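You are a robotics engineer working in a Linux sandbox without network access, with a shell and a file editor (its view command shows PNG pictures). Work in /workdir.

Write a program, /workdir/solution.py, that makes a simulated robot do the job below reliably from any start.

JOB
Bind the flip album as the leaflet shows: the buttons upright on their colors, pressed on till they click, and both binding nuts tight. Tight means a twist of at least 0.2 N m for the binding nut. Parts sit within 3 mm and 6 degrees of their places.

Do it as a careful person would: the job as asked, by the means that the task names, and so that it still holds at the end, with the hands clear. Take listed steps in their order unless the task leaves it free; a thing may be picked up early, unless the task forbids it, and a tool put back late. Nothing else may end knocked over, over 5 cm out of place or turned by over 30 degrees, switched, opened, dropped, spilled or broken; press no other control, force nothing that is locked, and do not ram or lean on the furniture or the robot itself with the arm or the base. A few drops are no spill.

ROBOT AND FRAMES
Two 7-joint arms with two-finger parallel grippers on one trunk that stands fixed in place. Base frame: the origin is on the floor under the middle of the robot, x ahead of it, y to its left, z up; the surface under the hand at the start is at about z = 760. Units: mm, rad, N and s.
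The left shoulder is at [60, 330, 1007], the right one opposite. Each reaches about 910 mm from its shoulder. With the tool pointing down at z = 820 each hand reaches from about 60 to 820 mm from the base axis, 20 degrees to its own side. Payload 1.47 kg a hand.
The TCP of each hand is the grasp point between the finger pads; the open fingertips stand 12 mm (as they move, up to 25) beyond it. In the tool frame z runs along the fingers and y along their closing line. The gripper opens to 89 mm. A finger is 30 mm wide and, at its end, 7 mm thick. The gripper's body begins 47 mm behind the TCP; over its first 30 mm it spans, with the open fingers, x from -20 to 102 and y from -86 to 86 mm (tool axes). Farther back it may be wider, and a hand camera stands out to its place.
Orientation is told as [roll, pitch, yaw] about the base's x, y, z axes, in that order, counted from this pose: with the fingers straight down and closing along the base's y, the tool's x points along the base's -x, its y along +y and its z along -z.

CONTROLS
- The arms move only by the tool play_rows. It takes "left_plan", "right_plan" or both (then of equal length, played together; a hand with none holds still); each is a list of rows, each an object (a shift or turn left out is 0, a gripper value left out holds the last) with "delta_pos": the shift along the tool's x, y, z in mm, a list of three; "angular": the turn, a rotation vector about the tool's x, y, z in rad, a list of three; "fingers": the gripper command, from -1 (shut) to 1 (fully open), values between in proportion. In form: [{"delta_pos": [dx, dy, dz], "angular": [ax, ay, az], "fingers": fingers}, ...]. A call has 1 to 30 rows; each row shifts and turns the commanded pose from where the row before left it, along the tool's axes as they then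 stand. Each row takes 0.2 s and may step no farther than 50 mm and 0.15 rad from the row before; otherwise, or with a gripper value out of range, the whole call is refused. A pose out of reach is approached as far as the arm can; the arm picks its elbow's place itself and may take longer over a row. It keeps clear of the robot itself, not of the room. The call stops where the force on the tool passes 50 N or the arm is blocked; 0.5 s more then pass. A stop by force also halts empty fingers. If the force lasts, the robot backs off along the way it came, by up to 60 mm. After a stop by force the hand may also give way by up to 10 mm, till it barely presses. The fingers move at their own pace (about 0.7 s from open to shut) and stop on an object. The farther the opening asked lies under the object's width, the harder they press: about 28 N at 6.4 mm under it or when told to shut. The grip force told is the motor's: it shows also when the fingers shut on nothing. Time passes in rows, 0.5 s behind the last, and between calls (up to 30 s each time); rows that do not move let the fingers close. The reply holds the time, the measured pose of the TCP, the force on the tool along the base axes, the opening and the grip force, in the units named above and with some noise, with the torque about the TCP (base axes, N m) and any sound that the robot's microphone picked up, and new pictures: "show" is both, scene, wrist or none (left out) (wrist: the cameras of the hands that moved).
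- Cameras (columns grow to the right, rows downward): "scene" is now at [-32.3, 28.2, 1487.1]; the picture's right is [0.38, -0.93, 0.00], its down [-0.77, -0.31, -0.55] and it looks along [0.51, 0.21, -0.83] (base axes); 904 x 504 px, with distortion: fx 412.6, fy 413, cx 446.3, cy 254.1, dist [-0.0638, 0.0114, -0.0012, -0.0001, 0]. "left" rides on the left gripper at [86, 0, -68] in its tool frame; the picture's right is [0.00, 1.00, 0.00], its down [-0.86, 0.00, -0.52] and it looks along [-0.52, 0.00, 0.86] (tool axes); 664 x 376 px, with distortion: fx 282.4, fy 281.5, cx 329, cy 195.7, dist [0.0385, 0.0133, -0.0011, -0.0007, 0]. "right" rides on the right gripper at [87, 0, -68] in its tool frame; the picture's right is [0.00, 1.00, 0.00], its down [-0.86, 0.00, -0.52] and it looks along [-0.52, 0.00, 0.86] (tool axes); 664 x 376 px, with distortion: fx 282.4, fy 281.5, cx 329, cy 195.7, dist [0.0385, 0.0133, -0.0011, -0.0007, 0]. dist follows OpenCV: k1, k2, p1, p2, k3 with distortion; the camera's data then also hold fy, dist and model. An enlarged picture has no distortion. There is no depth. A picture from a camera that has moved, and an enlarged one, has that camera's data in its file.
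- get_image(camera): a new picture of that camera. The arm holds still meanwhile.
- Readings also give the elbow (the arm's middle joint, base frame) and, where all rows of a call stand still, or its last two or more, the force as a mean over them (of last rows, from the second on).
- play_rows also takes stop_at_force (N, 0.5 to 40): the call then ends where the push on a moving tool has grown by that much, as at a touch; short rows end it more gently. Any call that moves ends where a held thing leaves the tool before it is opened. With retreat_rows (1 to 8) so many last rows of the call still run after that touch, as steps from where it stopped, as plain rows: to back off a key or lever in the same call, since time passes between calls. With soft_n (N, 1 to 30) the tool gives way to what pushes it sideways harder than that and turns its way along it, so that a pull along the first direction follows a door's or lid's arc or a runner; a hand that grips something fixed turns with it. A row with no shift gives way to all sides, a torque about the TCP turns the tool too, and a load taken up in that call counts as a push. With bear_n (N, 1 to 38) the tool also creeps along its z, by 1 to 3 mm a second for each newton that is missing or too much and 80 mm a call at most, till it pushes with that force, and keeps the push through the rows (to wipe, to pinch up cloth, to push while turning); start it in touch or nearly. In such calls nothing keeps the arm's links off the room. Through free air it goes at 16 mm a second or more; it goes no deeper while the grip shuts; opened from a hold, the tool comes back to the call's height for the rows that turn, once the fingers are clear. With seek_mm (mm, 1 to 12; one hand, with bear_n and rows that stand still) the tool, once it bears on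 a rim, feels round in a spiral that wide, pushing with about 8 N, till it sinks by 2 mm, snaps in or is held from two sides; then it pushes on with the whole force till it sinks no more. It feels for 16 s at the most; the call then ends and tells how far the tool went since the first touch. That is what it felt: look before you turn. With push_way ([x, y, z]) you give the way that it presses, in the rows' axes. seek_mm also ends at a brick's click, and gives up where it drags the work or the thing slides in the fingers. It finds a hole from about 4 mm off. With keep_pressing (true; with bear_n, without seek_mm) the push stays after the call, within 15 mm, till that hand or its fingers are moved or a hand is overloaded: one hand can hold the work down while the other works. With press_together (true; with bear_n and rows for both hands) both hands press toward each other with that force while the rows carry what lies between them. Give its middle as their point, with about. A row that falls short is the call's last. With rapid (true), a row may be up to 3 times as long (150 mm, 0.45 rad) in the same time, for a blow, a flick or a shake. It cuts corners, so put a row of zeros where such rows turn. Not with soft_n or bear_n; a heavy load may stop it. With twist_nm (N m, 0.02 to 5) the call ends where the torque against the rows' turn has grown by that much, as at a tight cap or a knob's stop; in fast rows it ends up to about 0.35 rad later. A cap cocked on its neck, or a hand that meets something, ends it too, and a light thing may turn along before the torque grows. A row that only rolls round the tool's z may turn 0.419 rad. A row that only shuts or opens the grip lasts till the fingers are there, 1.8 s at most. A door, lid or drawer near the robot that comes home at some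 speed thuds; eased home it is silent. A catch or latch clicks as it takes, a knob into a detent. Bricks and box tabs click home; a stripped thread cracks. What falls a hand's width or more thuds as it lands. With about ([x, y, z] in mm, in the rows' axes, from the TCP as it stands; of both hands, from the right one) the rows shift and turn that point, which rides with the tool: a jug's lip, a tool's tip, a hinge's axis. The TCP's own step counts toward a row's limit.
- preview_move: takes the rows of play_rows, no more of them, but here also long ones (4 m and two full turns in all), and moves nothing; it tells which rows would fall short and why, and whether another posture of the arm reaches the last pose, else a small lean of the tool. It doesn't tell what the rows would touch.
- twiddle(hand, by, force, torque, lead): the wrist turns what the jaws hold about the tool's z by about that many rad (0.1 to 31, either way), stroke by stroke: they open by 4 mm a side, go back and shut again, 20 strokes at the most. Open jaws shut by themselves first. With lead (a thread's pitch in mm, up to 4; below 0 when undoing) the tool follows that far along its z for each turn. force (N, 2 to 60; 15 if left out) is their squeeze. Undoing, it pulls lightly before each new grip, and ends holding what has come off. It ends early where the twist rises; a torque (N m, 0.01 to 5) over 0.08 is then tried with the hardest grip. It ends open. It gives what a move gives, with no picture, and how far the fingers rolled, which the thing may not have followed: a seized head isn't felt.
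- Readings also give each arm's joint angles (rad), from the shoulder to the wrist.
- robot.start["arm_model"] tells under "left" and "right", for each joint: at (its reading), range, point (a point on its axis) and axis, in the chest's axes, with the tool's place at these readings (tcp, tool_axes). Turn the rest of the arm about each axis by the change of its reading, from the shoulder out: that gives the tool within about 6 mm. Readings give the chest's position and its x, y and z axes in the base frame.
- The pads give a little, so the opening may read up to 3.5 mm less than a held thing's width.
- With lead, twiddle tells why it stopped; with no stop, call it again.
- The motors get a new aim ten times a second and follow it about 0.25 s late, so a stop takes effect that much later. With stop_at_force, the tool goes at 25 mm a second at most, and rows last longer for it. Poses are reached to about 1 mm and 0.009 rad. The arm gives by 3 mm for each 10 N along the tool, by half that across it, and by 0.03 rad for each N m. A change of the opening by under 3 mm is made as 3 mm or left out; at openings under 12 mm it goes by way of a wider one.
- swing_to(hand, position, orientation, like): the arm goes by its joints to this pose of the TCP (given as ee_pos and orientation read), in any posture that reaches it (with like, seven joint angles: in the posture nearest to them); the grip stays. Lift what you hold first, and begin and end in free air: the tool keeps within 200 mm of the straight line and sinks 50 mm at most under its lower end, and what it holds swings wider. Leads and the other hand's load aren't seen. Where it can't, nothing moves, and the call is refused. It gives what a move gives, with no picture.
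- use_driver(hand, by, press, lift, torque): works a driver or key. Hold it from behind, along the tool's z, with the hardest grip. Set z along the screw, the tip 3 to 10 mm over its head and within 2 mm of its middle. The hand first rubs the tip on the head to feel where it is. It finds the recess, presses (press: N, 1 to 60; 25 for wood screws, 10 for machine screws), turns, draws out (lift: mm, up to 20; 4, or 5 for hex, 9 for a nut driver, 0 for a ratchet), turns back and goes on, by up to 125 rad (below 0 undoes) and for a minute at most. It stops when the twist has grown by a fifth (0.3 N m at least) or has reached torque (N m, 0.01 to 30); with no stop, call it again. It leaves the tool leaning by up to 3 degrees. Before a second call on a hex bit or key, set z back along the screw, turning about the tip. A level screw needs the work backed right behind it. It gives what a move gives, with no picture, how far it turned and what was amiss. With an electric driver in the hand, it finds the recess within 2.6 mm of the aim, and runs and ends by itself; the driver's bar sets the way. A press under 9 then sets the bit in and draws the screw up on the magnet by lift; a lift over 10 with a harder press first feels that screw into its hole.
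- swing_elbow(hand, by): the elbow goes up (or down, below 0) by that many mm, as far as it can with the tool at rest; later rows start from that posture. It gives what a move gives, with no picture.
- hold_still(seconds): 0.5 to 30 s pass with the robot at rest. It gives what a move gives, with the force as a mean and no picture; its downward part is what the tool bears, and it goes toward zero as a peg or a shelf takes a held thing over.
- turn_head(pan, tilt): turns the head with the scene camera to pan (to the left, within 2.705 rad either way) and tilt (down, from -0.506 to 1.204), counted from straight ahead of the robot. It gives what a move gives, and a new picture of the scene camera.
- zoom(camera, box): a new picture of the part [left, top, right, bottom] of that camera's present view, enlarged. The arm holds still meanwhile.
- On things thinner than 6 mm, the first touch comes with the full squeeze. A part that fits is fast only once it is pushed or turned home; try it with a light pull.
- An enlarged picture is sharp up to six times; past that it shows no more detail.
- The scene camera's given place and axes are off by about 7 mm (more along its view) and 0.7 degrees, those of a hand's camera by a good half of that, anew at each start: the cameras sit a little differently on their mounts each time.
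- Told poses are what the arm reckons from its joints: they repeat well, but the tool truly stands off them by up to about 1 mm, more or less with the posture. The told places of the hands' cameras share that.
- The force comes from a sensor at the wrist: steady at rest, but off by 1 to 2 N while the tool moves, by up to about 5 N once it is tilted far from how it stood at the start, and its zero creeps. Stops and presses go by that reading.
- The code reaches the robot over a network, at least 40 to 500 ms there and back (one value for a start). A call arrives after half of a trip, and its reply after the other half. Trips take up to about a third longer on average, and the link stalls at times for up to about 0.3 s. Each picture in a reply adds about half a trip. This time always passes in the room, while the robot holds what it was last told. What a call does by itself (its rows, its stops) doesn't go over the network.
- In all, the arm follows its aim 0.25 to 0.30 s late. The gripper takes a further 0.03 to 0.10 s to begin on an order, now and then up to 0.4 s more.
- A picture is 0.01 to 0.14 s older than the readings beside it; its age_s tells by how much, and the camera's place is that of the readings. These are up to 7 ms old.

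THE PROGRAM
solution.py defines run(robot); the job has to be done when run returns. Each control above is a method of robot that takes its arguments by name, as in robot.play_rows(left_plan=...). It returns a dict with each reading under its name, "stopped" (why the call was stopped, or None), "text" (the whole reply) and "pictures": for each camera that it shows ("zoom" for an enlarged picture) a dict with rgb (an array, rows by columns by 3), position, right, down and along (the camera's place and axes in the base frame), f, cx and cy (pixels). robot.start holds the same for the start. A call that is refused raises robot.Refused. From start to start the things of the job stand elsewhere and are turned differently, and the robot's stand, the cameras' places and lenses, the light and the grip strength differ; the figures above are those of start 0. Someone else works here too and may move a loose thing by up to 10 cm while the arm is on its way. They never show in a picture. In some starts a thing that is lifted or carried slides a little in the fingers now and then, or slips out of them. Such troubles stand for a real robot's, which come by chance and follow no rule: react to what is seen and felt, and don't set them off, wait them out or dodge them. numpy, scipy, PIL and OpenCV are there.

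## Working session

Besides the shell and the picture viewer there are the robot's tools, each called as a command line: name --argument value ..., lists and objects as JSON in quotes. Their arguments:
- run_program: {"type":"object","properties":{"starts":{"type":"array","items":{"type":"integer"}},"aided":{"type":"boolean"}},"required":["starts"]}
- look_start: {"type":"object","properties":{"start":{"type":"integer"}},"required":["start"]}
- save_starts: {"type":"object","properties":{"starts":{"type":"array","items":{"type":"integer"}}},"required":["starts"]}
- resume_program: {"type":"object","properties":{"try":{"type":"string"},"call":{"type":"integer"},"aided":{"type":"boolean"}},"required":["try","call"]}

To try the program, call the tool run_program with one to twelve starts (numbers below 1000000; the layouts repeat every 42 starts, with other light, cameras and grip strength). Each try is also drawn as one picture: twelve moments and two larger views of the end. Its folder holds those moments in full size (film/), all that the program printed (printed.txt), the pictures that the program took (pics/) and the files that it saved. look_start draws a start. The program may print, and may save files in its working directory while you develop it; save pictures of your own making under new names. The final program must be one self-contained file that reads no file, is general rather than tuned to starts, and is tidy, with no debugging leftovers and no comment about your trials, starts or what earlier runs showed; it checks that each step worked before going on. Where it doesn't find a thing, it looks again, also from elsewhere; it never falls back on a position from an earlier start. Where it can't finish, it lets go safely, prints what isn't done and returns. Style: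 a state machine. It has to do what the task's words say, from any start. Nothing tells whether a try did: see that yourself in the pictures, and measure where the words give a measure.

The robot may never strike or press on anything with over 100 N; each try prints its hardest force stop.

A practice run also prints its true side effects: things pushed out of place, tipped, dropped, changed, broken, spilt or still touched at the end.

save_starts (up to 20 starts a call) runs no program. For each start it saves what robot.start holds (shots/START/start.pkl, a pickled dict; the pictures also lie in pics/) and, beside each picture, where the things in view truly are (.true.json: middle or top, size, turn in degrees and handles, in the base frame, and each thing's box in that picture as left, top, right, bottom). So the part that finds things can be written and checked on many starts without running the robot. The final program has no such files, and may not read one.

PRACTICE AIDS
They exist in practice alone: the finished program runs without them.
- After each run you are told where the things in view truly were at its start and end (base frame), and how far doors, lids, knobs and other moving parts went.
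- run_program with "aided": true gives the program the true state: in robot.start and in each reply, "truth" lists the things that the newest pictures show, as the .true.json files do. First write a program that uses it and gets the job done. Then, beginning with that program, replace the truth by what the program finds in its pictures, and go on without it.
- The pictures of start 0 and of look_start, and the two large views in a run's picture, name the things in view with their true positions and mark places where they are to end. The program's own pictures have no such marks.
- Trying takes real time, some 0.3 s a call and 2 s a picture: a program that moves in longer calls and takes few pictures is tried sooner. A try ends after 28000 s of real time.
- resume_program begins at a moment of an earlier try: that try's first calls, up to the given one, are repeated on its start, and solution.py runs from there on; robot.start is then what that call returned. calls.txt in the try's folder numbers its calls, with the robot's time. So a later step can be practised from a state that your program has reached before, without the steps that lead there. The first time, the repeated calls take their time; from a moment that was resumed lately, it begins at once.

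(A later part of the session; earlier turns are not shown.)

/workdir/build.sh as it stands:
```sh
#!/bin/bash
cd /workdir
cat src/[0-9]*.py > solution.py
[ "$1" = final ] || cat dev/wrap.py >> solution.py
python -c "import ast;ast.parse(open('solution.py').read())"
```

run_program --starts '[0,5,13]' --aided true

```text
start 0: the program crashed; ended at 0 s after 0 calls; force stops 0; side effects: none; picture: runs/025_start0/film.png
truly, at the start (base frame, mm): spacer strip middle [387.0, -140.0, 778.0], turned -90.0 degrees; green album page middle [423.0, 345.0, 779.0], turned -90.0 degrees; spacer strip middle [431.0, -140.0, 778.0], turned -90.0 degrees; cream album page middle [527.0, 500.0, 779.0], turned -90.0 degrees; spacer strip middle [475.0, -140.0, 778.0], turned -90.0 degrees; purple album page middle [423.0, 15.0, 779.0], turned -90.0 degrees; spacer strip middle [519.0, -140.0, 778.0], turned -90.0 degrees; orange album page middle [423.0, 500.0, 779.0], turned -90.0 degrees; spacer strip middle [563.0, -140.0, 778.0], turned -90.0 degrees; album front cover middle [527.0, 345.0, 778.0], turned -90.0 degrees; washer middle [395.0, 210.0, 776.0], turned -90.0 degrees; washer middle [395.0, 150.0, 776.0], turned -90.0 degrees; pumpkin button middle [354.0, 18.0, 769.0], turned -111.0 degrees; ghost button middle [606.0, 75.0, 765.0], turned 5.0 degrees; cat button middle [552.0, -6.0, 771.0], turned 70.0 degrees; bat button middle [584.0, 306.0, 771.0], turned 86.0 degrees
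truly, at the end (base frame, mm): spacer strip middle [387.0, -140.0, 778.0], turned -90.0 degrees; green album page middle [423.0, 345.0, 779.0], turned -90.0 degrees; spacer strip middle [431.0, -140.0, 778.0], turned -90.0 degrees; cream album page middle [527.0, 500.0, 779.0], turned -90.0 degrees; spacer strip middle [475.0, -140.0, 778.0], turned -90.0 degrees; purple album page middle [423.0, 15.0, 779.0], turned -90.0 degrees; spacer strip middle [519.0, -140.0, 778.0], turned -90.0 degrees; orange album page middle [423.0, 500.0, 779.0], turned -90.0 degrees; spacer strip middle [563.0, -140.0, 778.0], turned -90.0 degrees; album front cover middle [527.0, 345.0, 778.0], turned -90.0 degrees; washer middle [395.0, 210.0, 776.0], turned -90.0 degrees; washer middle [395.0, 150.0, 776.0], turned -90.0 degrees; pumpkin button middle [354.0, 18.0, 769.0], turned -111.0 degrees; ghost button middle [606.0, 75.0, 765.0], turned 5.0 degrees; cat button middle [552.0, -6.0, 771.0], turned 70.0 degrees; bat button middle [584.0, 306.0, 771.0], turned 86.0 degrees
Traceback (most recent call last):
  File "solution.py", line 1744, in run
    try: job.run()
         ~~~~~~~^^
  File "solution.py", line 1258, in run
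    state = state()
  File "solution.py", line 1729, in g
    log(name.upper(), f'step {job.bench.done if job.bench else -1} (after call {ncalls[0]})')
    ~~~^^^^^^^^^^^^^^^^^^^^^^^^^^^^^^^^^^^^^^^^^^^^^^^^^^^^^^^^^^^^^^^^^^^^^^^^^^^^^^^^^^^^^^
  File "solution.py", line 1662, in log
    print(f"{_job.link.now['t']:7.1f}", *a, file=_log, flush=True)
    ~~~~~^^^^^^^^^^^^^^^^^^^^^^^^^^^^^^^^^^^^^^^^^^^^^^^^^^^^^^^^^
TypeError: run.<locals>.<lambda>() got an unexpected keyword argument 'file'

During handling of the above exception, another exception occurred:

Traceback (most recent call last):
  File "solution.py", line 1746, in run
    log(traceback.format_exc()); print(traceback.format_exc()[-600:])
    ~~~^^^^^^^^^^^^^^^^^^^^^^^^
  File "solution.py", line 1662, in log
    print(f"{_job.link.now['t']:7.1f}", *a, file=_log, flush=True)
    ~~~~~^^^^^^^^^^^^^^^^^^^^^^^^^^^^^^^^^^^^^^^^^^^^^^^^^^^^^^^^^
TypeError: run.<locals>.<lambda>() got an unexpected keyword argument 'file'

start 5: the program crashed; ended at 0 s after 0 calls; force stops 0; side effects: none; picture: runs/025_start5/film.png
truly, at the start (base frame, mm): spacer strip middle [537.0, -240.0, 778.0], turned -90.0 degrees; green album page middle [573.0, 245.0, 779.0], turned -90.0 degrees; spacer strip middle [581.0, -240.0, 778.0], turned -90.0 degrees; cream album page middle [677.0, 400.0, 779.0], turned -90.0 degrees; spacer strip middle [625.0, -240.0, 778.0], turned -90.0 degrees; purple album page middle [573.0, -85.0, 779.0], turned -90.0 degrees; spacer strip middle [669.0, -240.0, 778.0], turned -90.0 degrees; orange album page middle [573.0, 400.0, 779.0], turned -90.0 degrees; spacer strip middle [713.0, -240.0, 778.0], turned -90.0 degrees; album front cover middle [677.0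, 245.0, 778.0], turned -90.0 degrees; washer middle [545.0, 110.0, 776.0], turned -90.0 degrees; washer middle [545.0, 50.0, 776.0], turned -90.0 degrees; pumpkin button middle [503.0, -193.0, 768.0], turned -24.0 degrees; ghost button middle [725.0, 3.0, 771.0], turned 40.0 degrees; cat button middle [632.0, -36.0, 771.0], turned -51.0 degrees; bat button middle [755.0, -300.0, 765.0], turned -137.0 degrees
truly, at the end (base frame, mm): spacer strip middle [537.0, -240.0, 778.0], turned -90.0 degrees; green album page middle [573.0, 245.0, 779.0], turned -90.0 degrees; spacer strip middle [581.0, -240.0, 778.0], turned -90.0 degrees; cream album page middle [677.0, 400.0, 779.0], turned -90.0 degrees; spacer strip middle [625.0, -240.0, 778.0], turned -90.0 degrees; purple album page middle [573.0, -85.0, 779.0], turned -90.0 degrees; spacer strip middle [669.0, -240.0, 778.0], turned -90.0 degrees; orange album page middle [573.0, 400.0, 779.0], turned -90.0 degrees; spacer strip middle [713.0, -240.0, 778.0], turned -90.0 degrees; album front cover middle [677.0, 245.0, 778.0], turned -90.0 degrees; washer middle [545.0, 110.0, 776.0], turned -90.0 degrees; washer middle [545.0, 50.0, 776.0], turned -90.0 degrees; pumpkin button middle [503.0, -193.0, 768.0], turned -24.0 degrees; ghost button middle [725.0, 3.0, 771.0], turned 40.0 degrees; cat button middle [632.0, -36.0, 771.0], turned -51.0 degrees; bat button middle [755.0, -300.0, 765.0], turned -137.0 degrees
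Traceback (most recent call last):
  File "solution.py", line 1744, in run
    try: job.run()
         ~~~~~~~^^
  File "solution.py", line 1258, in run
    state = state()
  File "solution.py", line 1729, in g
    log(name.upper(), f'step {job.bench.done if job.bench else -1} (after call {ncalls[0]})')
    ~~~^^^^^^^^^^^^^^^^^^^^^^^^^^^^^^^^^^^^^^^^^^^^^^^^^^^^^^^^^^^^^^^^^^^^^^^^^^^^^^^^^^^^^^
  File "solution.py", line 1662, in log
    print(f"{_job.link.now['t']:7.1f}", *a, file=_log, flush=True)
    ~~~~~^^^^^^^^^^^^^^^^^^^^^^^^^^^^^^^^^^^^^^^^^^^^^^^^^^^^^^^^^
TypeError: run.<locals>.<lambda>() got an unexpected keyword argument 'file'

During handling of the above exception, another exception occurred:

Traceback (most recent call last):
  File "solution.py", line 1746, in run
    log(traceback.format_exc()); print(traceback.format_exc()[-600:])
    ~~~^^^^^^^^^^^^^^^^^^^^^^^^
  File "solution.py", line 1662, in log
    print(f"{_job.link.now['t']:7.1f}", *a, file=_log, flush=True)
    ~~~~~^^^^^^^^^^^^^^^^^^^^^^^^^^^^^^^^^^^^^^^^^^^^^^^^^^^^^^^^^
TypeError: run.<locals>.<lambda>() got an unexpected keyword argument 'file'

start 13: the program crashed; ended at 0 s after 0 calls; force stops 0; side effects: none; picture: runs/025_start13/film.png
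truly, at the start (base frame, mm): spacer strip middle [537.0, -190.0, 778.0], turned -90.0 degrees; green album page middle [573.0, 295.0, 779.0], turned -90.0 degrees; spacer strip middle [581.0, -190.0, 778.0], turned -90.0 degrees; cream album page middle [677.0, 450.0, 779.0], turned -90.0 degrees; spacer strip middle [625.0, -190.0, 778.0], turned -90.0 degrees; purple album page middle [573.0, -35.0, 779.0], turned -90.0 degrees; spacer strip middle [669.0, -190.0, 778.0], turned -90.0 degrees; orange album page middle [573.0, 450.0, 779.0], turned -90.0 degrees; spacer strip middle [713.0, -190.0, 778.0], turned -90.0 degrees; album front cover middle [677.0, 295.0, 778.0], turned -90.0 degrees; washer middle [545.0, 160.0, 776.0], turned -90.0 degrees; washer middle [545.0, 100.0, 776.0], turned -90.0 degrees; pumpkin button middle [502.0, 200.0, 768.0], turned 111.0 degrees; ghost button middle [665.0, -46.0, 771.0], turned -105.0 degrees; cat button middle [557.0, 61.0, 771.0], turned -39.0 degrees; bat button middle [504.0, -186.0, 769.0], turned 167.0 degrees
truly, at the end (base frame, mm): spacer strip middle [537.0, -190.0, 778.0], turned -90.0 degrees; green album page middle [573.0, 295.0, 779.0], turned -90.0 degrees; spacer strip middle [581.0, -190.0, 778.0], turned -90.0 degrees; cream album page middle [677.0, 450.0, 779.0], turned -90.0 degrees; spacer strip middle [625.0, -190.0, 778.0], turned -90.0 degrees; purple album page middle [573.0, -35.0, 779.0], turned -90.0 degrees; spacer strip middle [669.0, -190.0, 778.0], turned -90.0 degrees; orange album page middle [573.0, 450.0, 779.0], turned -90.0 degrees; spacer strip middle [713.0, -190.0, 778.0], turned -90.0 degrees; album front cover middle [677.0, 295.0, 778.0], turned -90.0 degrees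; washer middle [545.0, 160.0, 776.0], turned -90.0 degrees; washer middle [545.0, 100.0, 776.0], turned -90.0 degrees; pumpkin button middle [502.0, 200.0, 768.0], turned 111.0 degrees; ghost button middle [665.0, -46.0, 771.0], turned -105.0 degrees; cat button middle [557.0, 61.0, 771.0], turned -39.0 degrees; bat button middle [504.0, -186.0, 769.0], turned 167.0 degrees
Traceback (most recent call last):
  File "solution.py", line 1744, in run
    try: job.run()
         ~~~~~~~^^
  File "solution.py", line 1258, in run
    state = state()
  File "solution.py", line 1729, in g
    log(name.upper(), f'step {job.bench.done if job.bench else -1} (after call {ncalls[0]})')
    ~~~^^^^^^^^^^^^^^^^^^^^^^^^^^^^^^^^^^^^^^^^^^^^^^^^^^^^^^^^^^^^^^^^^^^^^^^^^^^^^^^^^^^^^^
  File "solution.py", line 1662, in log
    print(f"{_job.link.now['t']:7.1f}", *a, file=_log, flush=True)
    ~~~~~^^^^^^^^^^^^^^^^^^^^^^^^^^^^^^^^^^^^^^^^^^^^^^^^^^^^^^^^^
TypeError: run.<locals>.<lambda>() got an unexpected keyword argument 'file'

During handling of the above exception, another exception occurred:

Traceback (most recent call last):
  File "solution.py", line 1746, in run
    log(traceback.format_exc()); print(traceback.format_exc()[-600:])
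    ~~~^^^^^^^^^^^^^^^^^^^^^^^^
  File "solution.py", line 1662, in log
    print(f"{_job.link.now['t']:7.1f}", *a, file=_log, flush=True)
    ~~~~~^^^^^^^^^^^^^^^^^^^^^^^^^^^^^^^^^^^^^^^^^^^^^^^^^^^^^^^^^
TypeError: run.<locals>.<lambda>() got an unexpected keyword argument 'file'
```

```bash
cd /workdir; sed -i 's/^    print(f"{_job.link.now/    builtins.print(f"{_job.link.now/' dev/wrap.py; grep -n "builtins" dev/wrap.py; ./build.sh; cat dev/lg.sh dev/sum.py
```

```text
4:import pickle, time, traceback, builtins
5:print = builtins.print
11:    builtins.print(f"{_job.link.now['t']:7.1f}", *a, file=_log, flush=True)
#!/bin/bash
# lg.sh run t0 t1 [width]
awk -v a=$2 -v b=$3 '$1>=a && $1<=b' /workdir/runs/$1/log.txt | sed 's/  */ /g; s/\[ /[/g; s/ \]/]/g; s/stopped in row \([0-9]*\) ([a-z]* hand): the force on the tool changed.*/TOUCH r\1/; s/ play / /; s/ (after call/ (c/' | cut -c1-${4:-190}
import sys,glob,re
run=sys.argv[1]
for d in sorted(glob.glob(f'/workdir/runs/{run}_start*'),key=lambda d:int(d.split('start')[-1])):
    try: L=open(d+'/log.txt').read().split('\n')
    except Exception: print(d,'no log'); continue
    step=0; out=[]
    for l in L:
        m=re.search(r' step (-?\d+)',l)
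        if m: step=int(m[1])
        if 'SETBACK' in l: out.append(f"{l.split()[0]}/{step}:{l.split('SETBACK')[1][:60]}")
        if 'Error' in l: out.append(l[:100])
    print(d.split('_')[-1],[l.strip() for l in L if ' END' in l],len(out),' |'.join(out[:int(sys.argv[2]) if len(sys.argv)>2 else 8]))
```

run_program --starts '[0,5,13]' --aided true

```text
start 0: the program ran to its end; ended at 820 s after 453 calls; force stops 0; side effects: none; picture: runs/026_start0/film.png
truly, at the start (base frame, mm): spacer strip middle [387.0, -140.0, 778.0], turned -90.0 degrees; green album page middle [423.0, 345.0, 779.0], turned -90.0 degrees; spacer strip middle [431.0, -140.0, 778.0], turned -90.0 degrees; cream album page middle [527.0, 500.0, 779.0], turned -90.0 degrees; spacer strip middle [475.0, -140.0, 778.0], turned -90.0 degrees; purple album page middle [423.0, 15.0, 779.0], turned -90.0 degrees; spacer strip middle [519.0, -140.0, 778.0], turned -90.0 degrees; orange album page middle [423.0, 500.0, 779.0], turned -90.0 degrees; spacer strip middle [563.0, -140.0, 778.0], turned -90.0 degrees; album front cover middle [527.0, 345.0, 778.0], turned -90.0 degrees; washer middle [395.0, 210.0, 776.0], turned -90.0 degrees; washer middle [395.0, 150.0, 776.0], turned -90.0 degrees; pumpkin button middle [354.0, 18.0, 769.0], turned -111.0 degrees; ghost button middle [606.0, 75.0, 765.0], turned 5.0 degrees; cat button middle [552.0, -6.0, 771.0], turned 70.0 degrees; bat button middle [584.0, 306.0, 771.0], turned 86.0 degrees
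truly, at the end (base frame, mm): spacer strip middle [495.0, 180.0, 815.0], turned -90.0 degrees; green album page middle [475.0, 181.0, 791.0], turned -90.0 degrees; spacer strip middle [495.0, 181.0, 799.0], turned -90.0 degrees; cream album page middle [475.0, 181.0, 799.0], turned -90.0 degrees; spacer strip middle [495.0, 180.0, 784.0], turned -90.0 degrees; purple album page middle [475.0, 181.0, 806.0], turned -90.0 degrees; spacer strip middle [495.0, 180.0, 792.0], turned -90.0 degrees; orange album page middle [475.0, 180.0, 814.0], turned -90.0 degrees; spacer strip middle [495.0, 181.0, 807.0], turned -90.0 degrees; album front cover middle [475.0, 181.0, 822.0], turned -90.0 degrees; washer middle [495.0, 220.0, 823.0], turned 7.0 degrees; washer middle [495.0, 140.0, 823.0], turned -36.0 degrees; pumpkin button middle [462.0, 223.0, 826.0], turned -90.0 degrees; ghost button middle [462.0, 195.0, 826.0], turned -90.0 degrees; cat button middle [462.0, 167.0, 826.0], turned -90.0 degrees; bat button middle [462.0, 139.0, 826.0], turned -90.0 degrees
Not done: washer, nut, nut

start 5: the program ran to its end; ended at 838 s after 434 calls; force stops 0; side effects: none; picture: runs/026_start5/film.png
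truly, at the start (base frame, mm): spacer strip middle [537.0, -240.0, 778.0], turned -90.0 degrees; green album page middle [573.0, 245.0, 779.0], turned -90.0 degrees; spacer strip middle [581.0, -240.0, 778.0], turned -90.0 degrees; cream album page middle [677.0, 400.0, 779.0], turned -90.0 degrees; spacer strip middle [625.0, -240.0, 778.0], turned -90.0 degrees; purple album page middle [573.0, -85.0, 779.0], turned -90.0 degrees; spacer strip middle [669.0, -240.0, 778.0], turned -90.0 degrees; orange album page middle [573.0, 400.0, 779.0], turned -90.0 degrees; spacer strip middle [713.0, -240.0, 778.0], turned -90.0 degrees; album front cover middle [677.0, 245.0, 778.0], turned -90.0 degrees; washer middle [545.0, 110.0, 776.0], turned -90.0 degrees; washer middle [545.0, 50.0, 776.0], turned -90.0 degrees; pumpkin button middle [503.0, -193.0, 768.0], turned -24.0 degrees; ghost button middle [725.0, 3.0, 771.0], turned 40.0 degrees; cat button middle [632.0, -36.0, 771.0], turned -51.0 degrees; bat button middle [755.0, -300.0, 765.0], turned -137.0 degrees
truly, at the end (base frame, mm): spacer strip middle [646.0, 80.0, 815.0], turned 90.0 degrees; green album page middle [626.0, 80.0, 791.0], turned -90.0 degrees; cream album page middle [626.0, 81.0, 799.0], turned -90.0 degrees; purple album page middle [625.0, 80.0, 806.0], turned -90.0 degrees; orange album page middle [626.0, 80.0, 814.0], turned -90.0 degrees; album front cover middle [626.0, 81.0, 822.0], turned -90.0 degrees; washer middle [646.0, 120.0, 823.0], turned 8.0 degrees; washer middle [545.0, 50.0, 776.0], turned -90.0 degrees; pumpkin button middle [613.0, 123.0, 826.0], turned -90.0 degrees; ghost button middle [613.0, 95.0, 826.0], turned -89.0 degrees; cat button middle [613.0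, 67.0, 826.0], turned -90.0 degrees; bat button middle [613.0, 39.0, 826.0], turned -89.0 degrees; binding nut middle [711.0, -85.0, 775.0], turned -174.0 degrees; binding nut middle [728.0, 60.0, 775.0], turned 50.0 degrees
Not done: washer, washer, nut, nut

start 13: the program ran to its end; ended at 825 s after 471 calls; force stops 0; side effects: none; picture: runs/026_start13/film.png
truly, at the start (base frame, mm): spacer strip middle [537.0, -190.0, 778.0], turned -90.0 degrees; green album page middle [573.0, 295.0, 779.0], turned -90.0 degrees; spacer strip middle [581.0, -190.0, 778.0], turned -90.0 degrees; cream album page middle [677.0, 450.0, 779.0], turned -90.0 degrees; spacer strip middle [625.0, -190.0, 778.0], turned -90.0 degrees; purple album page middle [573.0, -35.0, 779.0], turned -90.0 degrees; spacer strip middle [669.0, -190.0, 778.0], turned -90.0 degrees; orange album page middle [573.0, 450.0, 779.0], turned -90.0 degrees; spacer strip middle [713.0, -190.0, 778.0], turned -90.0 degrees; album front cover middle [677.0, 295.0, 778.0], turned -90.0 degrees; washer middle [545.0, 160.0, 776.0], turned -90.0 degrees; washer middle [545.0, 100.0, 776.0], turned -90.0 degrees; pumpkin button middle [502.0, 200.0, 768.0], turned 111.0 degrees; ghost button middle [665.0, -46.0, 771.0], turned -105.0 degrees; cat button middle [557.0, 61.0, 771.0], turned -39.0 degrees; bat button middle [504.0, -186.0, 769.0], turned 167.0 degrees
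truly, at the end (base frame, mm): spacer strip middle [645.0, 130.0, 792.0], turned -90.0 degrees; green album page middle [625.0, 131.0, 791.0], turned -90.0 degrees; spacer strip middle [645.0, 131.0, 784.0], turned 90.0 degrees; cream album page middle [625.0, 130.0, 799.0], turned -90.0 degrees; spacer strip middle [646.0, 130.0, 799.0], turned -90.0 degrees; purple album page middle [625.0, 130.0, 806.0], turned -90.0 degrees; spacer strip middle [646.0, 131.0, 807.0], turned 90.0 degrees; orange album page middle [626.0, 130.0, 814.0], turned -90.0 degrees; spacer strip middle [646.0, 130.0, 815.0], turned 90.0 degrees; album front cover middle [625.0, 130.0, 822.0], turned -90.0 degrees; washer middle [646.0, 170.0, 823.0], turned 7.0 degrees; washer middle [646.0, 90.0, 823.0], turned 52.0 degrees; pumpkin button middle [612.0, 172.0, 826.0], turned -90.0 degrees; ghost button middle [612.0, 144.0, 826.0], turned -90.0 degrees; cat button middle [612.0, 116.0, 826.0], turned -90.0 degrees; bat button middle [613.0, 88.0, 826.0], turned -90.0 degrees
Not done: washer, nut, nut
```

```bash
cd /workdir; python dev/sum.py 026 16; grep -n "step 14" runs/026_start0/log.txt | head -2; t=$(grep "step 14" runs/026_start0/log.txt | head -1 | awk '{print $1}'); dev/lg.sh 026_start0 $t 2000 200 | head -120
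```

```text
start0 ['817.5 END 15'] 13 732.8/15: the washer did not go on |807.9/15: the washer is not in its place |817.5/15: no hand gets a view of the washer |817.5/15: no hand gets a view of the washer |817.5/15: no hand gets a view of the washer |817.5/15: no hand gets a view of the washer |817.5/15: no hand gets a view of the washer |817.5/15: no hand gets a view of the washer |817.5/15: no hand gets a view of the washer |817.5/15: no hand gets a view of the washer |817.5/15: no hand gets a view of the washer |817.5/15: no hand gets a view of the washer |817.5/15: no hand gets a view of the washer
start5 ['837.7 END 14'] 13 831.1/14: no hand gets a view of the washer |831.1/14: no hand gets a view of the washer |831.1/14: no hand gets a view of the washer |831.1/14: no hand gets a view of the washer |831.1/14: no hand gets a view of the washer |831.1/14: no hand gets a view of the washer |831.1/14: no hand gets a view of the washer |831.1/14: no hand gets a view of the washer |831.1/14: no hand gets a view of the washer |831.1/14: no hand gets a view of the washer |831.1/14: no hand gets a view of the washer |831.1/14: no hand gets a view of the washer |831.1/14: no hand gets a view of the washer
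start13 ['824.9 END 15'] 15 491.6/8: the spacer did not go on |613.1/11: the ghost button slipped out of the fingers |818.3/15: no hand gets a view of the washer |818.3/15: no hand gets a view of the washer |818.3/15: no hand gets a view of the washer |818.3/15: no hand gets a view of the washer |818.3/15: no hand gets a view of the washer |818.3/15: no hand gets a view of the washer |818.3/15: no hand gets a view of the washer |818.3/15: no hand gets a view of the washer |818.3/15: no hand gets a view of the washer |818.3/15: no hand gets a view of the washer |818.3/15: no hand gets a view of the washer |818.3/15: no hand gets a view of the washer |818.3/15: no hand gets a view of the washer
542:  641.5 CHOOSE step 14 (after call 358)
544:  641.5 LOOK step 14 (after call 358)
 641.5 c357 l 4 [452.3 120.7 941.9] [0. 0. -2.09] F [0.1 -0.5 0.1] w 69.6 0.1 
 641.5 measure#91 bat button 0.96 shift [0.02 0.43 -0.23] turn [0.19 -0.39 -0.23] [462.06 138.73 831.11] yaw 0.0 lean [0.2 -0.4] | err [0.09 -0.25 0.11] true yaw -90.0 tilt 0
 641.5 CHOOSE step 14 (c 358)
 641.5 plan washer left binds gap 12 w 17 G [0. 0. 18.96] yaw 60.0 lean [0. 0.] tool [394.71 209.65 797.56] yaw 60.1 lean [0. 0.] goal [494.66 220.45 824.94] yaw 105.3 lean [0. 0.] cpu 0.1
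 641.5 LOOK step 14 (c 358)
 647.7 c359 l 24 [404.9 226.7 887.7] [0. 0. 1.05] F [0.3 -0.5 0.5] w 69.6 0.0 
 647.7 measure#92 washer 0.89 shift [0.25 0.32 -1.13] turn [-0.26 0.51 0.01] [394.95 209.97 777.47] yaw 0.1 lean [-0.3 0.5] | err [-0.06 -0.04 -0.33] true yaw -90.0 tilt 0
 647.7 CHOOSE step 14 (c 360)
 647.7 plan washer left binds gap 12 w 17 G [0. 0. 18.96] yaw 60.0 lean [0. 0.] tool [394.74 209.63 797.56] yaw 60.1 lean [0. 0.] goal [494.66 220.45 824.94] yaw 105.3 lean [0. 0.] cpu 0.1
 647.7 PICK step 14 (c 360)
 650.1 c361 l 4 [394.4 209.6 855.4] [0. 0. 1.05] F [0.5 -0.5 0.5] w 29.6 0.1 
 652.8 c362 l 9 3.0 [395.2 209.9 818.7] [0. 0. 1.05] F [0.3 -0.2 0.5] w 29.6 0.0 
 655.1 c363 l 8 3.0 [395.7 209.6 808.3] [-0.01 -0. 1.05] F [0.5 -0.2 0.3] w 29.6 0.1 
 657.7 c364 l 9 3.0 [395.4 209.9 797.] [-0.01 -0. 1.05] F [0.5 -0.5 0.5] w 29.6 0.2 
 659.5 c365 l 1 [395.6 210. 797.1] [0. 0. 1.04] F [0.5 -0.7 0.6] w 15.6 19.0 
 660.9 c366 l 3 [395.1 210.2 809.1] [0. 0. 1.04] F [0.3 -0.7 0.6] w 15.6 18.7 
 660.9 CARRY step 14 (c 366)
 664.7 c367 l 15 [477.1 230.9 869.6] [-0. 0. 2.89] F [0.3 -0.7 0.4] w 15.6 18.7 
 664.7 ALIGN step 14 (c 367)
 664.7 measure#93 washer 0.81 shift [-0.12 -0.02 0.59] turn [-0.72 -0.26 -0.] [477.43 230.83 850.79] yaw 105.8 lean [0.6 -0.7] | err [0.45 -0.15 -0.01] true yaw 9.0 tilt 1
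 664.7 mark#94 0.97 shift [0.98 0.51 -0.]
 664.7 mark#95 0.92 shift [1.3 -0.19 -0.]
 664.7 album shift [0.6 0.01 -0.92] [475.44 180.36 780.62] yaw 0.0 lean [0. 0.]
 664.7 INSERT step 14 (c 370)
 667.1 c371 l 2 [496. 220. 869.9] [0.01 -0.01 2.88] F [0.5 -0.7 0.4] w 15.6 18.1 
 669.4 c372 l 8 3.0 [495.6 220.5 862.5] [0.01 -0.01 2.88] F [0.1 -0.5 0.5] w 15.6 19.5 
 671.4 c373 l 6 3.0 [495.9 220.4 858.4] [0.01 -0.01 2.88] F [0.4 -0.3 0.8] w 15.6 18.1 
 674.0 c374 l 9 3.0 [495.1 220.1 851.9] [0.01 -0.01 2.88] F [0.6 -1. 0.8] w 15.6 18.5 
 674.0 SLIDE step 14 (c 374)
 676.4 c375 l 8 4.0 [495.6 220.1 846.3] [0.01 -0. 2.88] F [0.1 -0.3 2.9] w 15.6 18.4 
 676.4 LET_GO step 14 (c 375)
 677.6 c376 l 1 [495.7 220.1 846.2] [0.01 -0. 2.88] F [1.1 -1.7 3.] w 20.8 0.0 
 679.4 c377 l 5 [495.1 220.3 878.] [0.01 -0. 2.88] F [0.3 -0.9 0.] w 21.2 0.0 
 679.4 CHECK step 14 (c 377)
 683.9 c378 l 18 [330.2 539.9 1060.3] [-0. -0. -2.51] F [0.4 -0.3 0.5] w 21.2 0.0 
 689.1 c379 r 22 [445.4 -69.7 896.3] [0. 0. -1.57] F [-0.1 0.5 0.6] w 88.8 0.1 
 690.1 c380 r 1 [445.1 -69.9 896.] [0. 0. -1.57] F [-0.5 0.3 0.7] w 88.8 0.0 
 691.8 c382 r 1 [445.1 -69.9 896.] [0. 0. -1.57] F [-0.3 0.2 0.5] w 50.0 0.1 
 693.4 c384 r 1 [445.1 -69.9 896.] [0. 0. -1.57] F [-0.4 0.1 0.5] w 20.0 0.0 
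 700.2 c386 r 28 [456.2 189.2 923.2] [-0.4 -0.46 1.66] F [-0.3 0. 0.5] w 70.0 0.0 
 700.2 measure#96 washer 0.83 shift [1.38 -1.33 -0.53] turn [0.18 -0.25 0.04] [496.8 219.04 823.5] yaw 0.1 lean [0.2 -0.3] | err [1.81 -0.95 -1.3] true yaw 8.0 tilt 0
 700.2 CHOOSE step 15 (c 387)
 700.2 plan washer right binds gap 12 w 17 G [0. 0. 18.96] yaw -120.0 lean [0. 0.] tool [394.76 149.6 797.56] yaw -120.0 lean [0. 0.] goal [495.46 140.38 824.02] yaw -45.0 lean [0. 0.] cpu 0.0
 700.2 LOOK step 15 (c 387)
 706.3 c388 r 24 [385.1 132.8 888.8] [0.01 0. -2.09] F [-0.3 0.6 0.5] w 70.0 0.0 
 706.3 measure#97 washer 0.66 shift [0.11 0.89 -1.8] turn [1.24 1.75 0.02] [394.87 150.5 776.8] yaw 0.0 lean [1.2 1.8] | err [-0.19 0.54 -1.] true yaw -90.0 tilt 0
 706.3 CHOOSE step 15 (c 389)
 706.3 plan washer right binds gap 12 w 17 G [0. 0. 18.96] yaw 120.0 lean [0. 0.] tool [395.2 151.05 797.56] yaw 120.0 lean [0. 0.] goal [495.46 140.38 824.02] yaw 45.0 lean [0. 0.] cpu 0.0
 706.3 PICK step 15 (c 389)
 711.1 c390 r 16 [394.7 151.1 855.1] [0. 0. 2.09] F [-0.3 0.2 0.5] w 29.2 0.1 
 713.7 c391 r 9 3.0 [395. 150.6 817.8] [0. 0. 2.09] F [-0.4 0.1 0.6] w 29.2 0.1 
 716.3 c392 r 9 3.0 [395.3 150.9 808.1] [0. 0. 2.09] F [-0.3 0.3 0.4] w 29.2 0.1 
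 718.9 c393 r 9 3.0 [395.4 150.7 796.1] [0. 0. 2.09] F [-0.5 0.3 0.3] w 29.2 0.1 
 720.1 c394 r 1 [395.4 150.7 796.1] [0. 0. 2.09] F [-0.4 0.2 0.3] w 16.0 18.5 
 721.5 c395 r 3 [395.2 150.6 808.3] [0. 0. 2.09] F [-0.5 0. 0.6] w 16.0 18.0 
 721.5 CARRY step 15 (c 395)
 723.8 c396 r 7 [478.2 151.2 869.] [0. 0. 2.88] F [-0.3 0.3 0.4] w 16.0 18.1 
 723.8 ALIGN step 15 (c 396)
 723.8 measure#98 washer 0.71 shift [1.14 -0.36 -0.07] turn [1.78 -1.49 0.02] [479.19 150.88 849.99] yaw 45.0 lean [2.4 0.2] | err [0.18 -0.05 -0.81] true yaw -39.0 tilt 2
 723.8 mark#99 0.89 shift [0.69 0.3 -0.]
 723.8 mark#100 0.76 shift [1.05 -0.94 -0.]
 723.8 album shift [-0.12 0.58 -1.59] [475.32 180.94 779.03] yaw -0.2 lean [0. 0.]
 723.8 INSERT step 15 (c 399)
 726.1 c400 r 2 [493.9 141.3 869.6] [0.04 0.02 2.88] F [-0.4 0.2 0.6] w 16.0 17.7 
 728.5 c401 r 8 3.0 [493.6 141.7 859.6] [0.04 0.02 2.88] F [-0.2 0.2 0.6] w 16.0 18.6 
 730.3 c402 r 5 3.0 [494.5 142.4 857.1] [0.04 0.02 2.88] F [-0.6 0.2 0.5] w 16.0 18.6 
 732.8 c403 r 9 3.0 [494.5 142. 853.1] [0.04 0.01 2.88] F [-0.5 0.2 0.7] w 16.0 18.3 TOUCH r8
 732.8 !! SETBACK the washer did not go on
 732.8 RECOVER step 15 (c 403)
 734.5 c404 r 4 [494.5 142.4 878.5] [0.04 0.02 2.88] F [-0.4 0.2 0.4] w 16.0 18.2 
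 734.5 CARRY step 15 (c 404)
 735.9 c405 r 2 [476.9 151.3 867.] [0.04 0.02 2.88] F [-0.7 0.4 0.7] w 16.0 18.2 
 735.9 ALIGN step 15 (c 405)
 735.9 measure#101 washer 0.72 shift [0.03 -0. 0.02] turn [-0.19 -0.05 0.02] [478.06 150.11 848.05] yaw 44.9 lean [-0.3 -0.4] | err [0.07 0.09 -1.75] true yaw -39.0 tilt 0
 735.9 mark#102 0.88 shift [-0.03 -0.42 0.]
 735.9 mark#103 0.91 shift [-0.01 -0.46 -0.]
 735.9 album shift [-0.05 -0.41 -0.05] [475.27 180.53 778.98] yaw -0.2 lean [0. 0.]
 735.9 INSERT step 15 (c 408)
 738.4 c409 r 2 [493.8 141.9 866.8] [0.04 0.01 2.88] F [-0.3 0. 0.4] w 16.0 18.1 
 741.0 c410 r 9 3.0 [493.7 141.4 860.4] [0.04 0.01 2.88] F [-0.3 0.1 0.5] w 16.0 18.8 
 742.9 c411 r 5 3.0 [493.8 141.6 857.4] [0.04 0.02 2.87] F [-0.7 0.2 0.5] w 16.0 18.2 
 745.2 c412 r 8 3.0 [493.9 141.3 850.] [0.04 0.02 2.87] F [-0.3 0.1 0.6] w 16.0 18.7 
 745.2 SLIDE step 15 (c 412)
 747.6 c413 r 8 4.0 [494. 141.4 845.4] [0.04 0.02 2.87] F [-0.7 -0.4 2.5] w 16.0 18.1 
 749.8 c414 r 8 4.0 [494.3 141.6 845.4] [0.04 0.01 2.88] F [-0.4 0.1 2.] w 16.0 17.5 TOUCH r7
 751.0 c415 r 2 6 [493.7 141.4 845.3] [0.04 0.02 2.87] F [-0.7 -0.2 4.1] w 16.0 18.7 
 753.6 c416 r 8 6 [494.1 141.3 845.3] [0.04 0.01 2.87] F [-0.3 0.1 2.7] w 16.0 18.3 TOUCH r8
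 754.8 c417 r 2 6 [494.2 141.4 845.2] [0.04 0.01 2.87] F [-1.1 -0.9 4.3] w 16.0 18.3 
 757.5 c418 r 8 6 [495.2 141.3 845.3] [0.03 0.01 2.87] F [-1. -0.3 2.4] w 16.0 18.4 TOUCH r8
 759.1 c419 r 3 6 [494.2 141.4 845.4] [0.04 0.02 2.87] F [0.4 -0.7 4.1] w 16.0 18.5 
 761.4 c420 r 8 6 [493.7 141.2 845.5] [0.04 0.02 2.87] F [0.7 0.5 2.4] w 15.6 18.7 TOUCH r8
 762.7 c421 r 3 8.0 [493.3 141.2 845.6] [0.04 0.01 2.88] F [0.6 -0.4 4.3] w 15.6 18.3 
 765.0 c422 r 7 8.0 [493.6 141.2 844.5] [0.04 0.01 2.88] F [-1.2 -3. 11.1] w 15.6 18.6 
 766.0 c423 r 1 [493.4 141.2 844.9] [0.04 0.01 2.88] F [1.1 -0.1 4.7] w 15.6 18.3 
 767.0 c424 r 1 [493.4 141.2 845.3] [0.04 0.01 2.88] F [2.1 0.6 3.1] w 15.6 17.9 
 768.0 c425 r 1 [493.4 141.2 845.4] [0.04 0.01 2.88] F [0.9 0.5 1.8] w 15.6 18.4 
 768.0 LET_GO step 15 (c 425)
 769.1 c426 r 1 [492.7 141.3 845.6] [0.04 0.01 2.87] F [-0.3 0.6 1.2] w 21.2 0.2 
 770.8 c427 r 4 [493.2 141.7 877.5] [0.04 0.01 2.87] F [-0.2 -0.2 0.4] w 21.2 0.0 
 770.8 CHECK step 15 (c 427)
 777.6 c428 r 30 [328.2 -540.5 1059.] [-0. -0. 1.38] F [-0.3 0.4 0.5] w 21.2 0.1 
 784.9 c429 l 30 [448.6 182.3 926.5] [-0.43 -0.4 0.45] F [0.3 -0.5 0.4] w 70.0 0.1 
 785.9 c430 l 1 [453.1 170.2 921.8] [-0.4 -0.46 0.34] F [0.4 -0.6 0.3] w 70.0 0.0 
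 785.9 measure#104 washer 0.82 shift [0.03 0.2 2.38] turn [0.13 -0.42 0.01] [495.13 140.65 824.76] yaw -0.2 lean [0.1 -0.4] | err [0.15 0.65 -0.04] true yaw -36.0 tilt 0
 787.5 c432 l 2 [453.7 170. 922.] [-0.39 -0.46 0.34] F [0.2 -0.7 0.3] w 70.0 0.1 
 787.5 measure#105 washer 0.85 shift [-0.17 -0.11 2.7] turn [0.07 -0.71 0.01] [494.93 140.34 825.08] yaw -0.2 lean [0.1 -0.7] | err [-0.04 0.34 0.28] true yaw -36.0 tilt 0
 789.3 c434 l 2 [454.7 170.8 921.9] [-0.39 -0.46 0.34] F [-0.1 -0.8 0.4] w 70.0 0.1 
 789.3 measure#106 washer 0.85 shift [-0.05 0.25 2.61] turn [-0.04 -0.54 0.01] [495.05 140.7 824.99] yaw -0.2 lean [-0. -0.5] | err [0.07 0.7 0.19] true yaw -36.0 tilt 0
 789.3 PUSH step 15 (c 435)
 794.0 c436 l 15 [494.3 139.8 869.] [0. 0. 1.55] F [0.3 -0.5 0.2] w 10.0 0.1 
 796.4 c437 l 8 8.0 [494.5 139.4 851.2] [0. 0. 1.57] F [0.2 -0.4 0.3] w 10.0 0.0 
 799.0 c438 l 9 8.0 [494.7 139.6 850.] [0. 0. 1.57] F [0.8 -0.1 1.1] w 10.0 0.1 TOUCH r9
 800.6 c439 l 4 [494.3 139.9 876.4] [0. 0. 1.56] F [0.4 -0.3 0.1] w 10.0 0.0 
 800.6 CHECK step 15 (c 439)
 804.5 c440 l 15 [454.3 170.7 921.1] [-0.4 -0.46 0.35] F [0.7 -0.6 0.1] w 70.0 0.1 
 804.5 measure#107 washer 0.88 shift [0.09 0.06 2.39] turn [0.02 -0.69 0.] [495.19 140.51 824.77] yaw -0.2 lean [0. -0.7] | err [0.22 0.51 -0.03] true yaw -36.0 tilt 0
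 806.3 c442 l 2 [454.9 171.9 922.5] [-0.4 -0.46 0.35] F [0.8 -0.7 0.3] w 70.0 0.0 
 806.3 measure#108 washer 0.86 shift [-0.12 -0.19 2.55] turn [-0.02 -0.39 -0.] [494.98 140.26 824.93] yaw -0.2 lean [-0. -0.4] | err [-0. 0.26 0.13] true yaw -36.0 tilt 0
 807.9 c444 l 2 [454.9 171.9 922.5] [-0.4 -0.46 0.35] F [0.8 -0.9 0.3] w 70.0 0.1 
 807.9 measure#109 washer 0.87 shift [-0.09 -0.05 2.45] turn [0.09 -0.38 -0.] [495.02 140.4 824.83] yaw -0.2 lean [0.1 -0.4] | err [0.03 0.4 0.03] true yaw -36.0 tilt 0
```

```bash
cd /workdir; dev/lg.sh 026_start13 478 505 170; echo ....; dev/lg.sh 026_start13 590 665 190
```

```text
 479.0 c270 l 8 3.0 [613. -21.2 790.2] [0. 0. -1.57] F [0.1 -0.7 1.1] w 19.6 0.1 
 480.0 c271 l 1 [613. -21.2 790.4] [0. 0. -1.57] F [0.2 -0.1 0.9] w 14.0 19.7 
 481.3 c272 l 3 [613.4 -21.6 802.2] [0. 0. -1.57] F [-0.1 -0.5 0.9] w 14.0 20.3 
 481.3 CARRY step 8 (c 272)
 483.4 c273 l 7 [606.1 106.8 869.2] [0. 0. -1.57] F [0.4 -0.4 1.] w 14.0 19.6 
 483.4 ALIGN step 8 (c 273)
 483.4 measure#65 spacer 0.65 shift [0.21 -0.35 -1.37] turn [2.14 -0.17 0.44] [606.31 106.74 848.37] yaw -179.4 lean [-2.1 0.2] | err [-0.69 -0.37 -0.62] true yaw 90.0 ti
 483.4 holes#66 0.60 shift [-0.03 0.16 0.24] turn [-0.11 0.01 -0.19] | err [-0.73 -0.2 -0.39] true yaw 90.0 tilt 0
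 483.4 mark#68 0.87 shift [-0.81 1.72 -0.]
 483.4 mark#69 0.93 shift [-0.6 0.76 -0.]
 483.4 album shift [-0.29 0.51 -1.25] [624.26 130.24 779.21] yaw 0.1 lean [0. 0.]
 483.4 INSERT step 8 (c 278)
 485.9 c279 l 4 [644.4 128.8 868.4] [-0. 0.04 -1.58] F [-0.3 -0.1 0.5] w 14.0 19.8 
 487.8 c280 l 6 3.0 [644.5 129.4 865.1] [-0. 0.04 -1.58] F [0.1 -0.6 0.9] w 14.0 20.1 
 489.6 c281 l 6 3.0 [644.4 129.5 861.6] [0.01 0.04 -1.58] F [0.3 -0.4 1.] w 14.0 19.9 
 491.6 c282 l 8 3.0 [644.3 129.7 857.2] [0.01 0.04 -1.58] F [0.1 -0.6 0.8] w 14.0 20.5 TOUCH r7
 491.6 !! SETBACK the spacer did not go on
 491.6 RECOVER step 8 (c 282)
 492.9 c283 l 3 [644.3 129.8 879.6] [0.01 0.04 -1.58] F [0. 0. 0.7] w 14.0 20.2 
 492.9 CARRY step 8 (c 283)
 494.4 c284 l 3 [605.1 106.4 870.9] [0. 0.04 -1.57] F [0.3 -0.2 0.7] w 14.0 19.9 
 494.4 ALIGN step 8 (c 284)
 494.4 measure#70 spacer 0.75 shift [-0.37 -0.03 -4.04] turn [-5.51 0.14 -0.43] [604.91 107.24 846.29] yaw 180.0 lean [5.6 0.] | err [-1.09 -0.47 -3.7] true yaw 90.0 tilt
 494.4 holes#71 0.50 shift [0. 0.56 0.89] turn [0.27 0.01 -0.16] | err [-1.08 0.08 -2.8] true yaw 90.0 tilt 2
 494.4 mark#73 0.86 shift [0.01 -0.34 -0.]
 494.4 mark#74 0.90 shift [0.06 -0.17 0.]
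 494.4 album shift [-0.04 -0.11 0.23] [624.22 130.13 779.44] yaw 0.0 lean [0. 0.]
 494.4 INSERT step 8 (c 289)
 497.1 c290 l 4 [645.1 131.4 871.1] [-0. -0.05 -1.56] F [0.5 -0.4 0.4] w 14.0 19.6 
 498.5 c291 l 4 3.0 [644.3 130.5 868.5] [-0. -0.05 -1.56] F [0.2 -0.4 0.6] w 14.0 20.3 
 500.3 c292 l 6 3.0 [644. 130.6 864.1] [-0. -0.05 -1.56] F [0.2 -0.3 0.8] w 14.0 20.3 
 502.7 c293 l 9 3.0 [644.2 131.4 857.7] [-0. -0.05 -1.56] F [0.2 -0.5 0.9] w 14.0 20.0 
 502.7 SLIDE step 8 (c 293)
 504.9 c294 l 8 4.0 [644.2 131.3 843.] [-0. -0.05 -1.56] F [0.4 -0.6 0.9] w 14.0 20.1 
....
 590.8 c345 l 20 [330.3 540.4 1059.1] [0.01 0. -2.46] F [0.9 -0.4 0.6] w 69.7 0.2 
 597.4 c346 r 27 [668.9 -27.6 883.8] [0. 0.01 1.32] F [-0.1 0.3 0.7] w 70.4 0.0 
 597.4 measure#87 ghost button 0.96 shift [0.62 1.34 0.6] turn [0.08 -0.21 0.02] [665.17 -45.52 776.6] yaw -14.6 lean [0. -0.2] | err [0.19 0.48 0.6] true yaw -105.0 tilt 0
 597.4 CHOOSE step 11 (c 347)
 597.4 plan ghost button right RELAY gap 12 w 22 G [0. 0. 16.92] yaw 90.0 lean [0. 0.] tool [665.22 -45.34 793.02] yaw 75.4 lean [0. 0.] goal [634.35 -35.75 776.] yaw 30.0 lean [0. 0.] cpu 0
 597.4 PICK step 11 (c 347)
 600.6 c348 r 4 [664.8 -45.4 822.1] [0. 0. 1.32] F [-0.3 0. 0.7] w 34.4 0.1 
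 603.0 c349 r 9 3.0 [664.9 -45.2 814.9] [0. 0. 1.32] F [0.2 0. 0.9] w 34.4 0.1 
 605.4 c350 r 9 3.0 [664.9 -45.3 805.1] [0. 0. 1.32] F [0. 0.1 0.8] w 34.0 0.1 
 607.8 c351 r 9 3.0 [665.1 -45.1 793.5] [0. 0. 1.32] F [-0.1 -0.2 0.6] w 34.4 0.0 
 609.6 c352 r 1 [665.1 -45.1 793.4] [0. 0. 1.32] F [-0.1 0. 0.7] w 22.0 18.4 
 610.8 c353 r 3 [664.8 -45.5 805.3] [0. 0. 1.32] F [-0.2 -0.1 0.] w 22.0 18.5 
 610.8 CARRY step 11 (c 353)
 613.1 c354 r 7 [634.2 -35.3 817.1] [0. -0. 2.1] F [0.1 0. 0.7] w 15.1 0.0 stopped in row 7 (right hand): the held thing left the tool; the commanded pose is now the measured one
 613.1 !! SETBACK the ghost button slipped out of the fingers
 613.1 RECOVER step 11 (c 354)
 613.1 SEARCH step 11 (c 354)
 618.0 c355 r 21 [634.4 -55.3 956.5] [0. 0. -1.57] F [-0.2 0. 0.7] w 70.4 0.0 
 618.0 sightings#88 1 of 1 missing []
 618.0 ghost button 0.98 [8.93 -162.8 11.33] yaw 44.3 lean [-0.3 -0.9]
 618.0 CHOOSE step 11 (c 356)
 618.0 plan ghost button left binds gap 12 w 22 G [0. 0. 16.92] yaw 90.0 lean [0. 0.] tool [633.28 -33.87 793.] yaw 134.3 lean [0. 0.] goal [611.39 145.07 830.21] yaw 0.2 lean [0. 0.] cpu 0.
 618.0 LOOK step 11 (c 356)
 624.1 c357 r 25 [329.4 -539.5 1059.7] [-0.01 0. -2.68] F [0. 0.1 0.3] w 70.4 0.1 
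 630.5 c358 l 28 [619.6 -20. 887.8] [0. 0. 2.35] F [0.3 -0.6 1.] w 69.7 0.0 
 630.5 measure#89 ghost button 0.96 shift [-0.59 -0.76 -1.41] turn [-0.17 -0.05 -0.12] [632.69 -34.63 774.67] yaw 44.2 lean [-0.1 -0.2] | err [-1.3 0.36 -1.33] true yaw -46.0 tilt 0
 630.5 CHOOSE step 11 (c 359)
 630.5 plan ghost button left binds gap 12 w 22 G [0. 0. 16.92] yaw 90.0 lean [0. 0.] tool [633.01 -34.98 792.84] yaw 134.2 lean [0. 0.] goal [611.39 145.07 830.21] yaw 0.2 lean [0. 0.] cpu 
 630.5 PICK step 11 (c 359)
 632.7 c360 l 4 [633.7 -35.1 823.8] [-0.01 0. 2.34] F [0.5 -1. 1.1] w 33.7 0.0 
 634.9 c361 l 8 3.0 [633.1 -34.9 814.1] [-0. 0. 2.34] F [0.2 -0.2 0.7] w 33.7 0.2 
 637.1 c362 l 8 3.0 [633.5 -35. 803.7] [0. -0. 2.34] F [0.2 -0.3 1.1] w 33.7 0.1 
 639.5 c363 l 9 3.0 [633.4 -35.3 791.9] [0. -0. 2.34] F [0.5 -0.4 1.] w 33.7 0.0 
 640.5 c364 l 1 [633.4 -35.3 791.8] [0. -0. 2.34] F [0.5 -0.5 1.1] w 22.0 19.3 
 641.8 c365 l 3 [633.4 -35. 804.] [0. -0. 2.34] F [0.5 -0.3 0.5] w 22.0 19.0 
 641.8 CARRY step 11 (c 365)
 644.5 c366 l 10 [610.7 165.2 870.2] [-0. 0. 1.58] F [0.2 -0.3 1.] w 22.0 18.8 
 644.5 ALIGN step 11 (c 366)
 644.5 measure#90 ghost button 0.88 shift [-0.04 0.29 -0.24] turn [-0.18 -0.14 -0.12] [610.68 166.29 853.07] yaw 0.5 lean [-0.5 -0.4] | err [-1.28 0.25 -0.93] true yaw -89.0 tilt 0
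 644.5 mark#91 0.77 shift [-0.8 -0.67 -0.22]
 644.5 album shift [-0.8 -0.67 -0.22] [623.63 130.44 780.19] yaw 0.2 lean [0. 0.]
 644.5 INSERT step 11 (c 368)
 645.8 c369 l 2 [611.2 143. 870.2] [0.01 -0.01 1.57] F [0.5 -0.2 0.7] w 22.0 18.4 
 648.2 c370 l 9 3.0 [611.1 143.3 857.2] [0.01 -0.01 1.57] F [0.4 0. 0.8] w 22.0 18.8 
 649.9 c371 l 5 3.0 [611. 143.1 853.9] [0.01 -0.01 1.57] F [0.6 -0.2 1.] w 22.0 18.8 
 652.2 c372 l 8 3.0 [611.1 143.4 849.6] [0.01 -0.01 1.57] F [0.5 -0.1 0.9] w 22.0 18.6 
 652.2 PRESS step 11 (c 372)
 655.0 c373 l 11 27.1 [611.6 143.3 846.] [0. -0. 1.57] F [-3.6 0.5 9.] w 22.0 19.0 snap 
 655.8 c374 l 1 [610.9 143.6 845.8] [0. -0.01 1.57] F [1.3 -0.3 1.6] w 22.0 19.1 
 655.8 LET_GO step 11 (c 374)
 656.8 c375 l 1 [610.8 143.6 845.7] [0.01 -0.01 1.57] F [0.4 -0.2 0.5] w 25.9 0.1 
 658.2 c376 l 4 [610.7 143.2 874.5] [0. -0.01 1.57] F [0.6 -0.3 0.7] w 25.9 0.1 
 658.2 CHECK step 11 (c 376)
 659.8 c377 l 4 [610.4 164.4 939.9] [0. -0. 1.57] F [0.6 -0.3 0.5] w 69.1 0.1 
 659.8 measure#92 ghost button 0.94 shift [-0.35 -0.21 -0.11] turn [-0.14 0.23 0.08] [610.24 144.19 829.88] yaw 0.2 lean [-0.1 0.2] | err [-1.78 -0.82 -1.12] true yaw -90.0 tilt 0
 659.8 CHOOSE step 12 (c 378)
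 659.8 plan cat button left binds gap 12 w 22 G [0. 1.99 19.84] yaw 90.0 lean [-4.6 0.] tool [555. 61.52 795.81] yaw 141.2 lean [-2.9 -3.6] goal [610.66 116.4 829.99] yaw 0.2 lean [0. 0.] cp
 659.8 LOOK step 12 (c 378)
 662.4 c379 l 8 [541.2 73.2 885.9] [-0. 0. 2.47] F [0.8 0. 1.1] w 69.1 0.1 
 662.4 measure#93 cat button 0.95 shift [-0.28 0.8 -1.12] turn [-0.11 0.07 0.23] [556.27 61.08 774.85] yaw 51.4 lean [-0.1 -0.] | err [-0.73 0.06 -1.15] true yaw -39.0 tilt 0
 662.4 CHOOSE step 12 (c 380)
 662.4 plan cat button left binds gap 12 w 22 G [0. 1.87 18.35] yaw 90.0 lean [-4.6 0.] tool [555.17 61.92 794.44] yaw 141.4 lean [-2.9 -3.6] goal [610.66 116.4 829.99] yaw 0.2 lean [0. 0.] 
 662.4 PICK step 12 (c 380)
 664.7 c381 l 4 [555. 61.3 853.9] [0. 0.08 2.47] F [0.3 -0.3 0.6] w 34.4 0.0 
```

```bash
cd /workdir/dev; export OMP_NUM_THREADS=1 OPENBLAS_NUM_THREADS=1; cat sv.py | head -40; python sv.py 026_start13 65 66 67 70 71 72
```

```text
"""sv.py run ids... : draw kept views"""
from lib import *
KINDS={k.name:k for k in [BACK_COVER,*SHEETS,*BUTTONS,SPACER,WASHER,NUT]}
def views(run): return pickle.load(open(f'/workdir/runs/{run}/views.pkl','rb'))
def mk(d):
    v=View.__new__(View); v.rgb=cv2.imdecode(d['jpg'],1); v.hidden=cv2.imdecode(d['hidden'],0); v.camera=d['camera']; v.f=d['f']; v.centre=d['centre']
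    v.size=np.array(v.rgb.shape[1::-1]); v.tone=toned(v.rgb,1.0); return v
def bench_of(d):
    b=Bench(levelled(d['album'],BOARD_Z)); b.album=d['album']; b.done=d['done']; return b
def picture(d,T=None):
    v=mk(d); T=d['T'][1] if T is None else T
    if d['tag']=='mark': im=draw(v,T,lambda _,e:globals()[d['kind']](e))
    elif d['kind']=='chart': im=(255*(v.rgb/255.)**0.7).astype(np.uint8)
    else: im=draw(v,T,lambda _,e:KINDS[d['kind']].outline(e))
    im[(v.hidden>0)&(cv2.erode(v.hidden,np.ones((3,3)))==0)]=(255,0,255)
    return im
if __name__=='__main__':
    ims=[]
    for a in sys.argv[1:]:
        if '_' in a: V=views(a)
        else: ims.append(picture(V[int(a)]))
    grid(ims,2)
```

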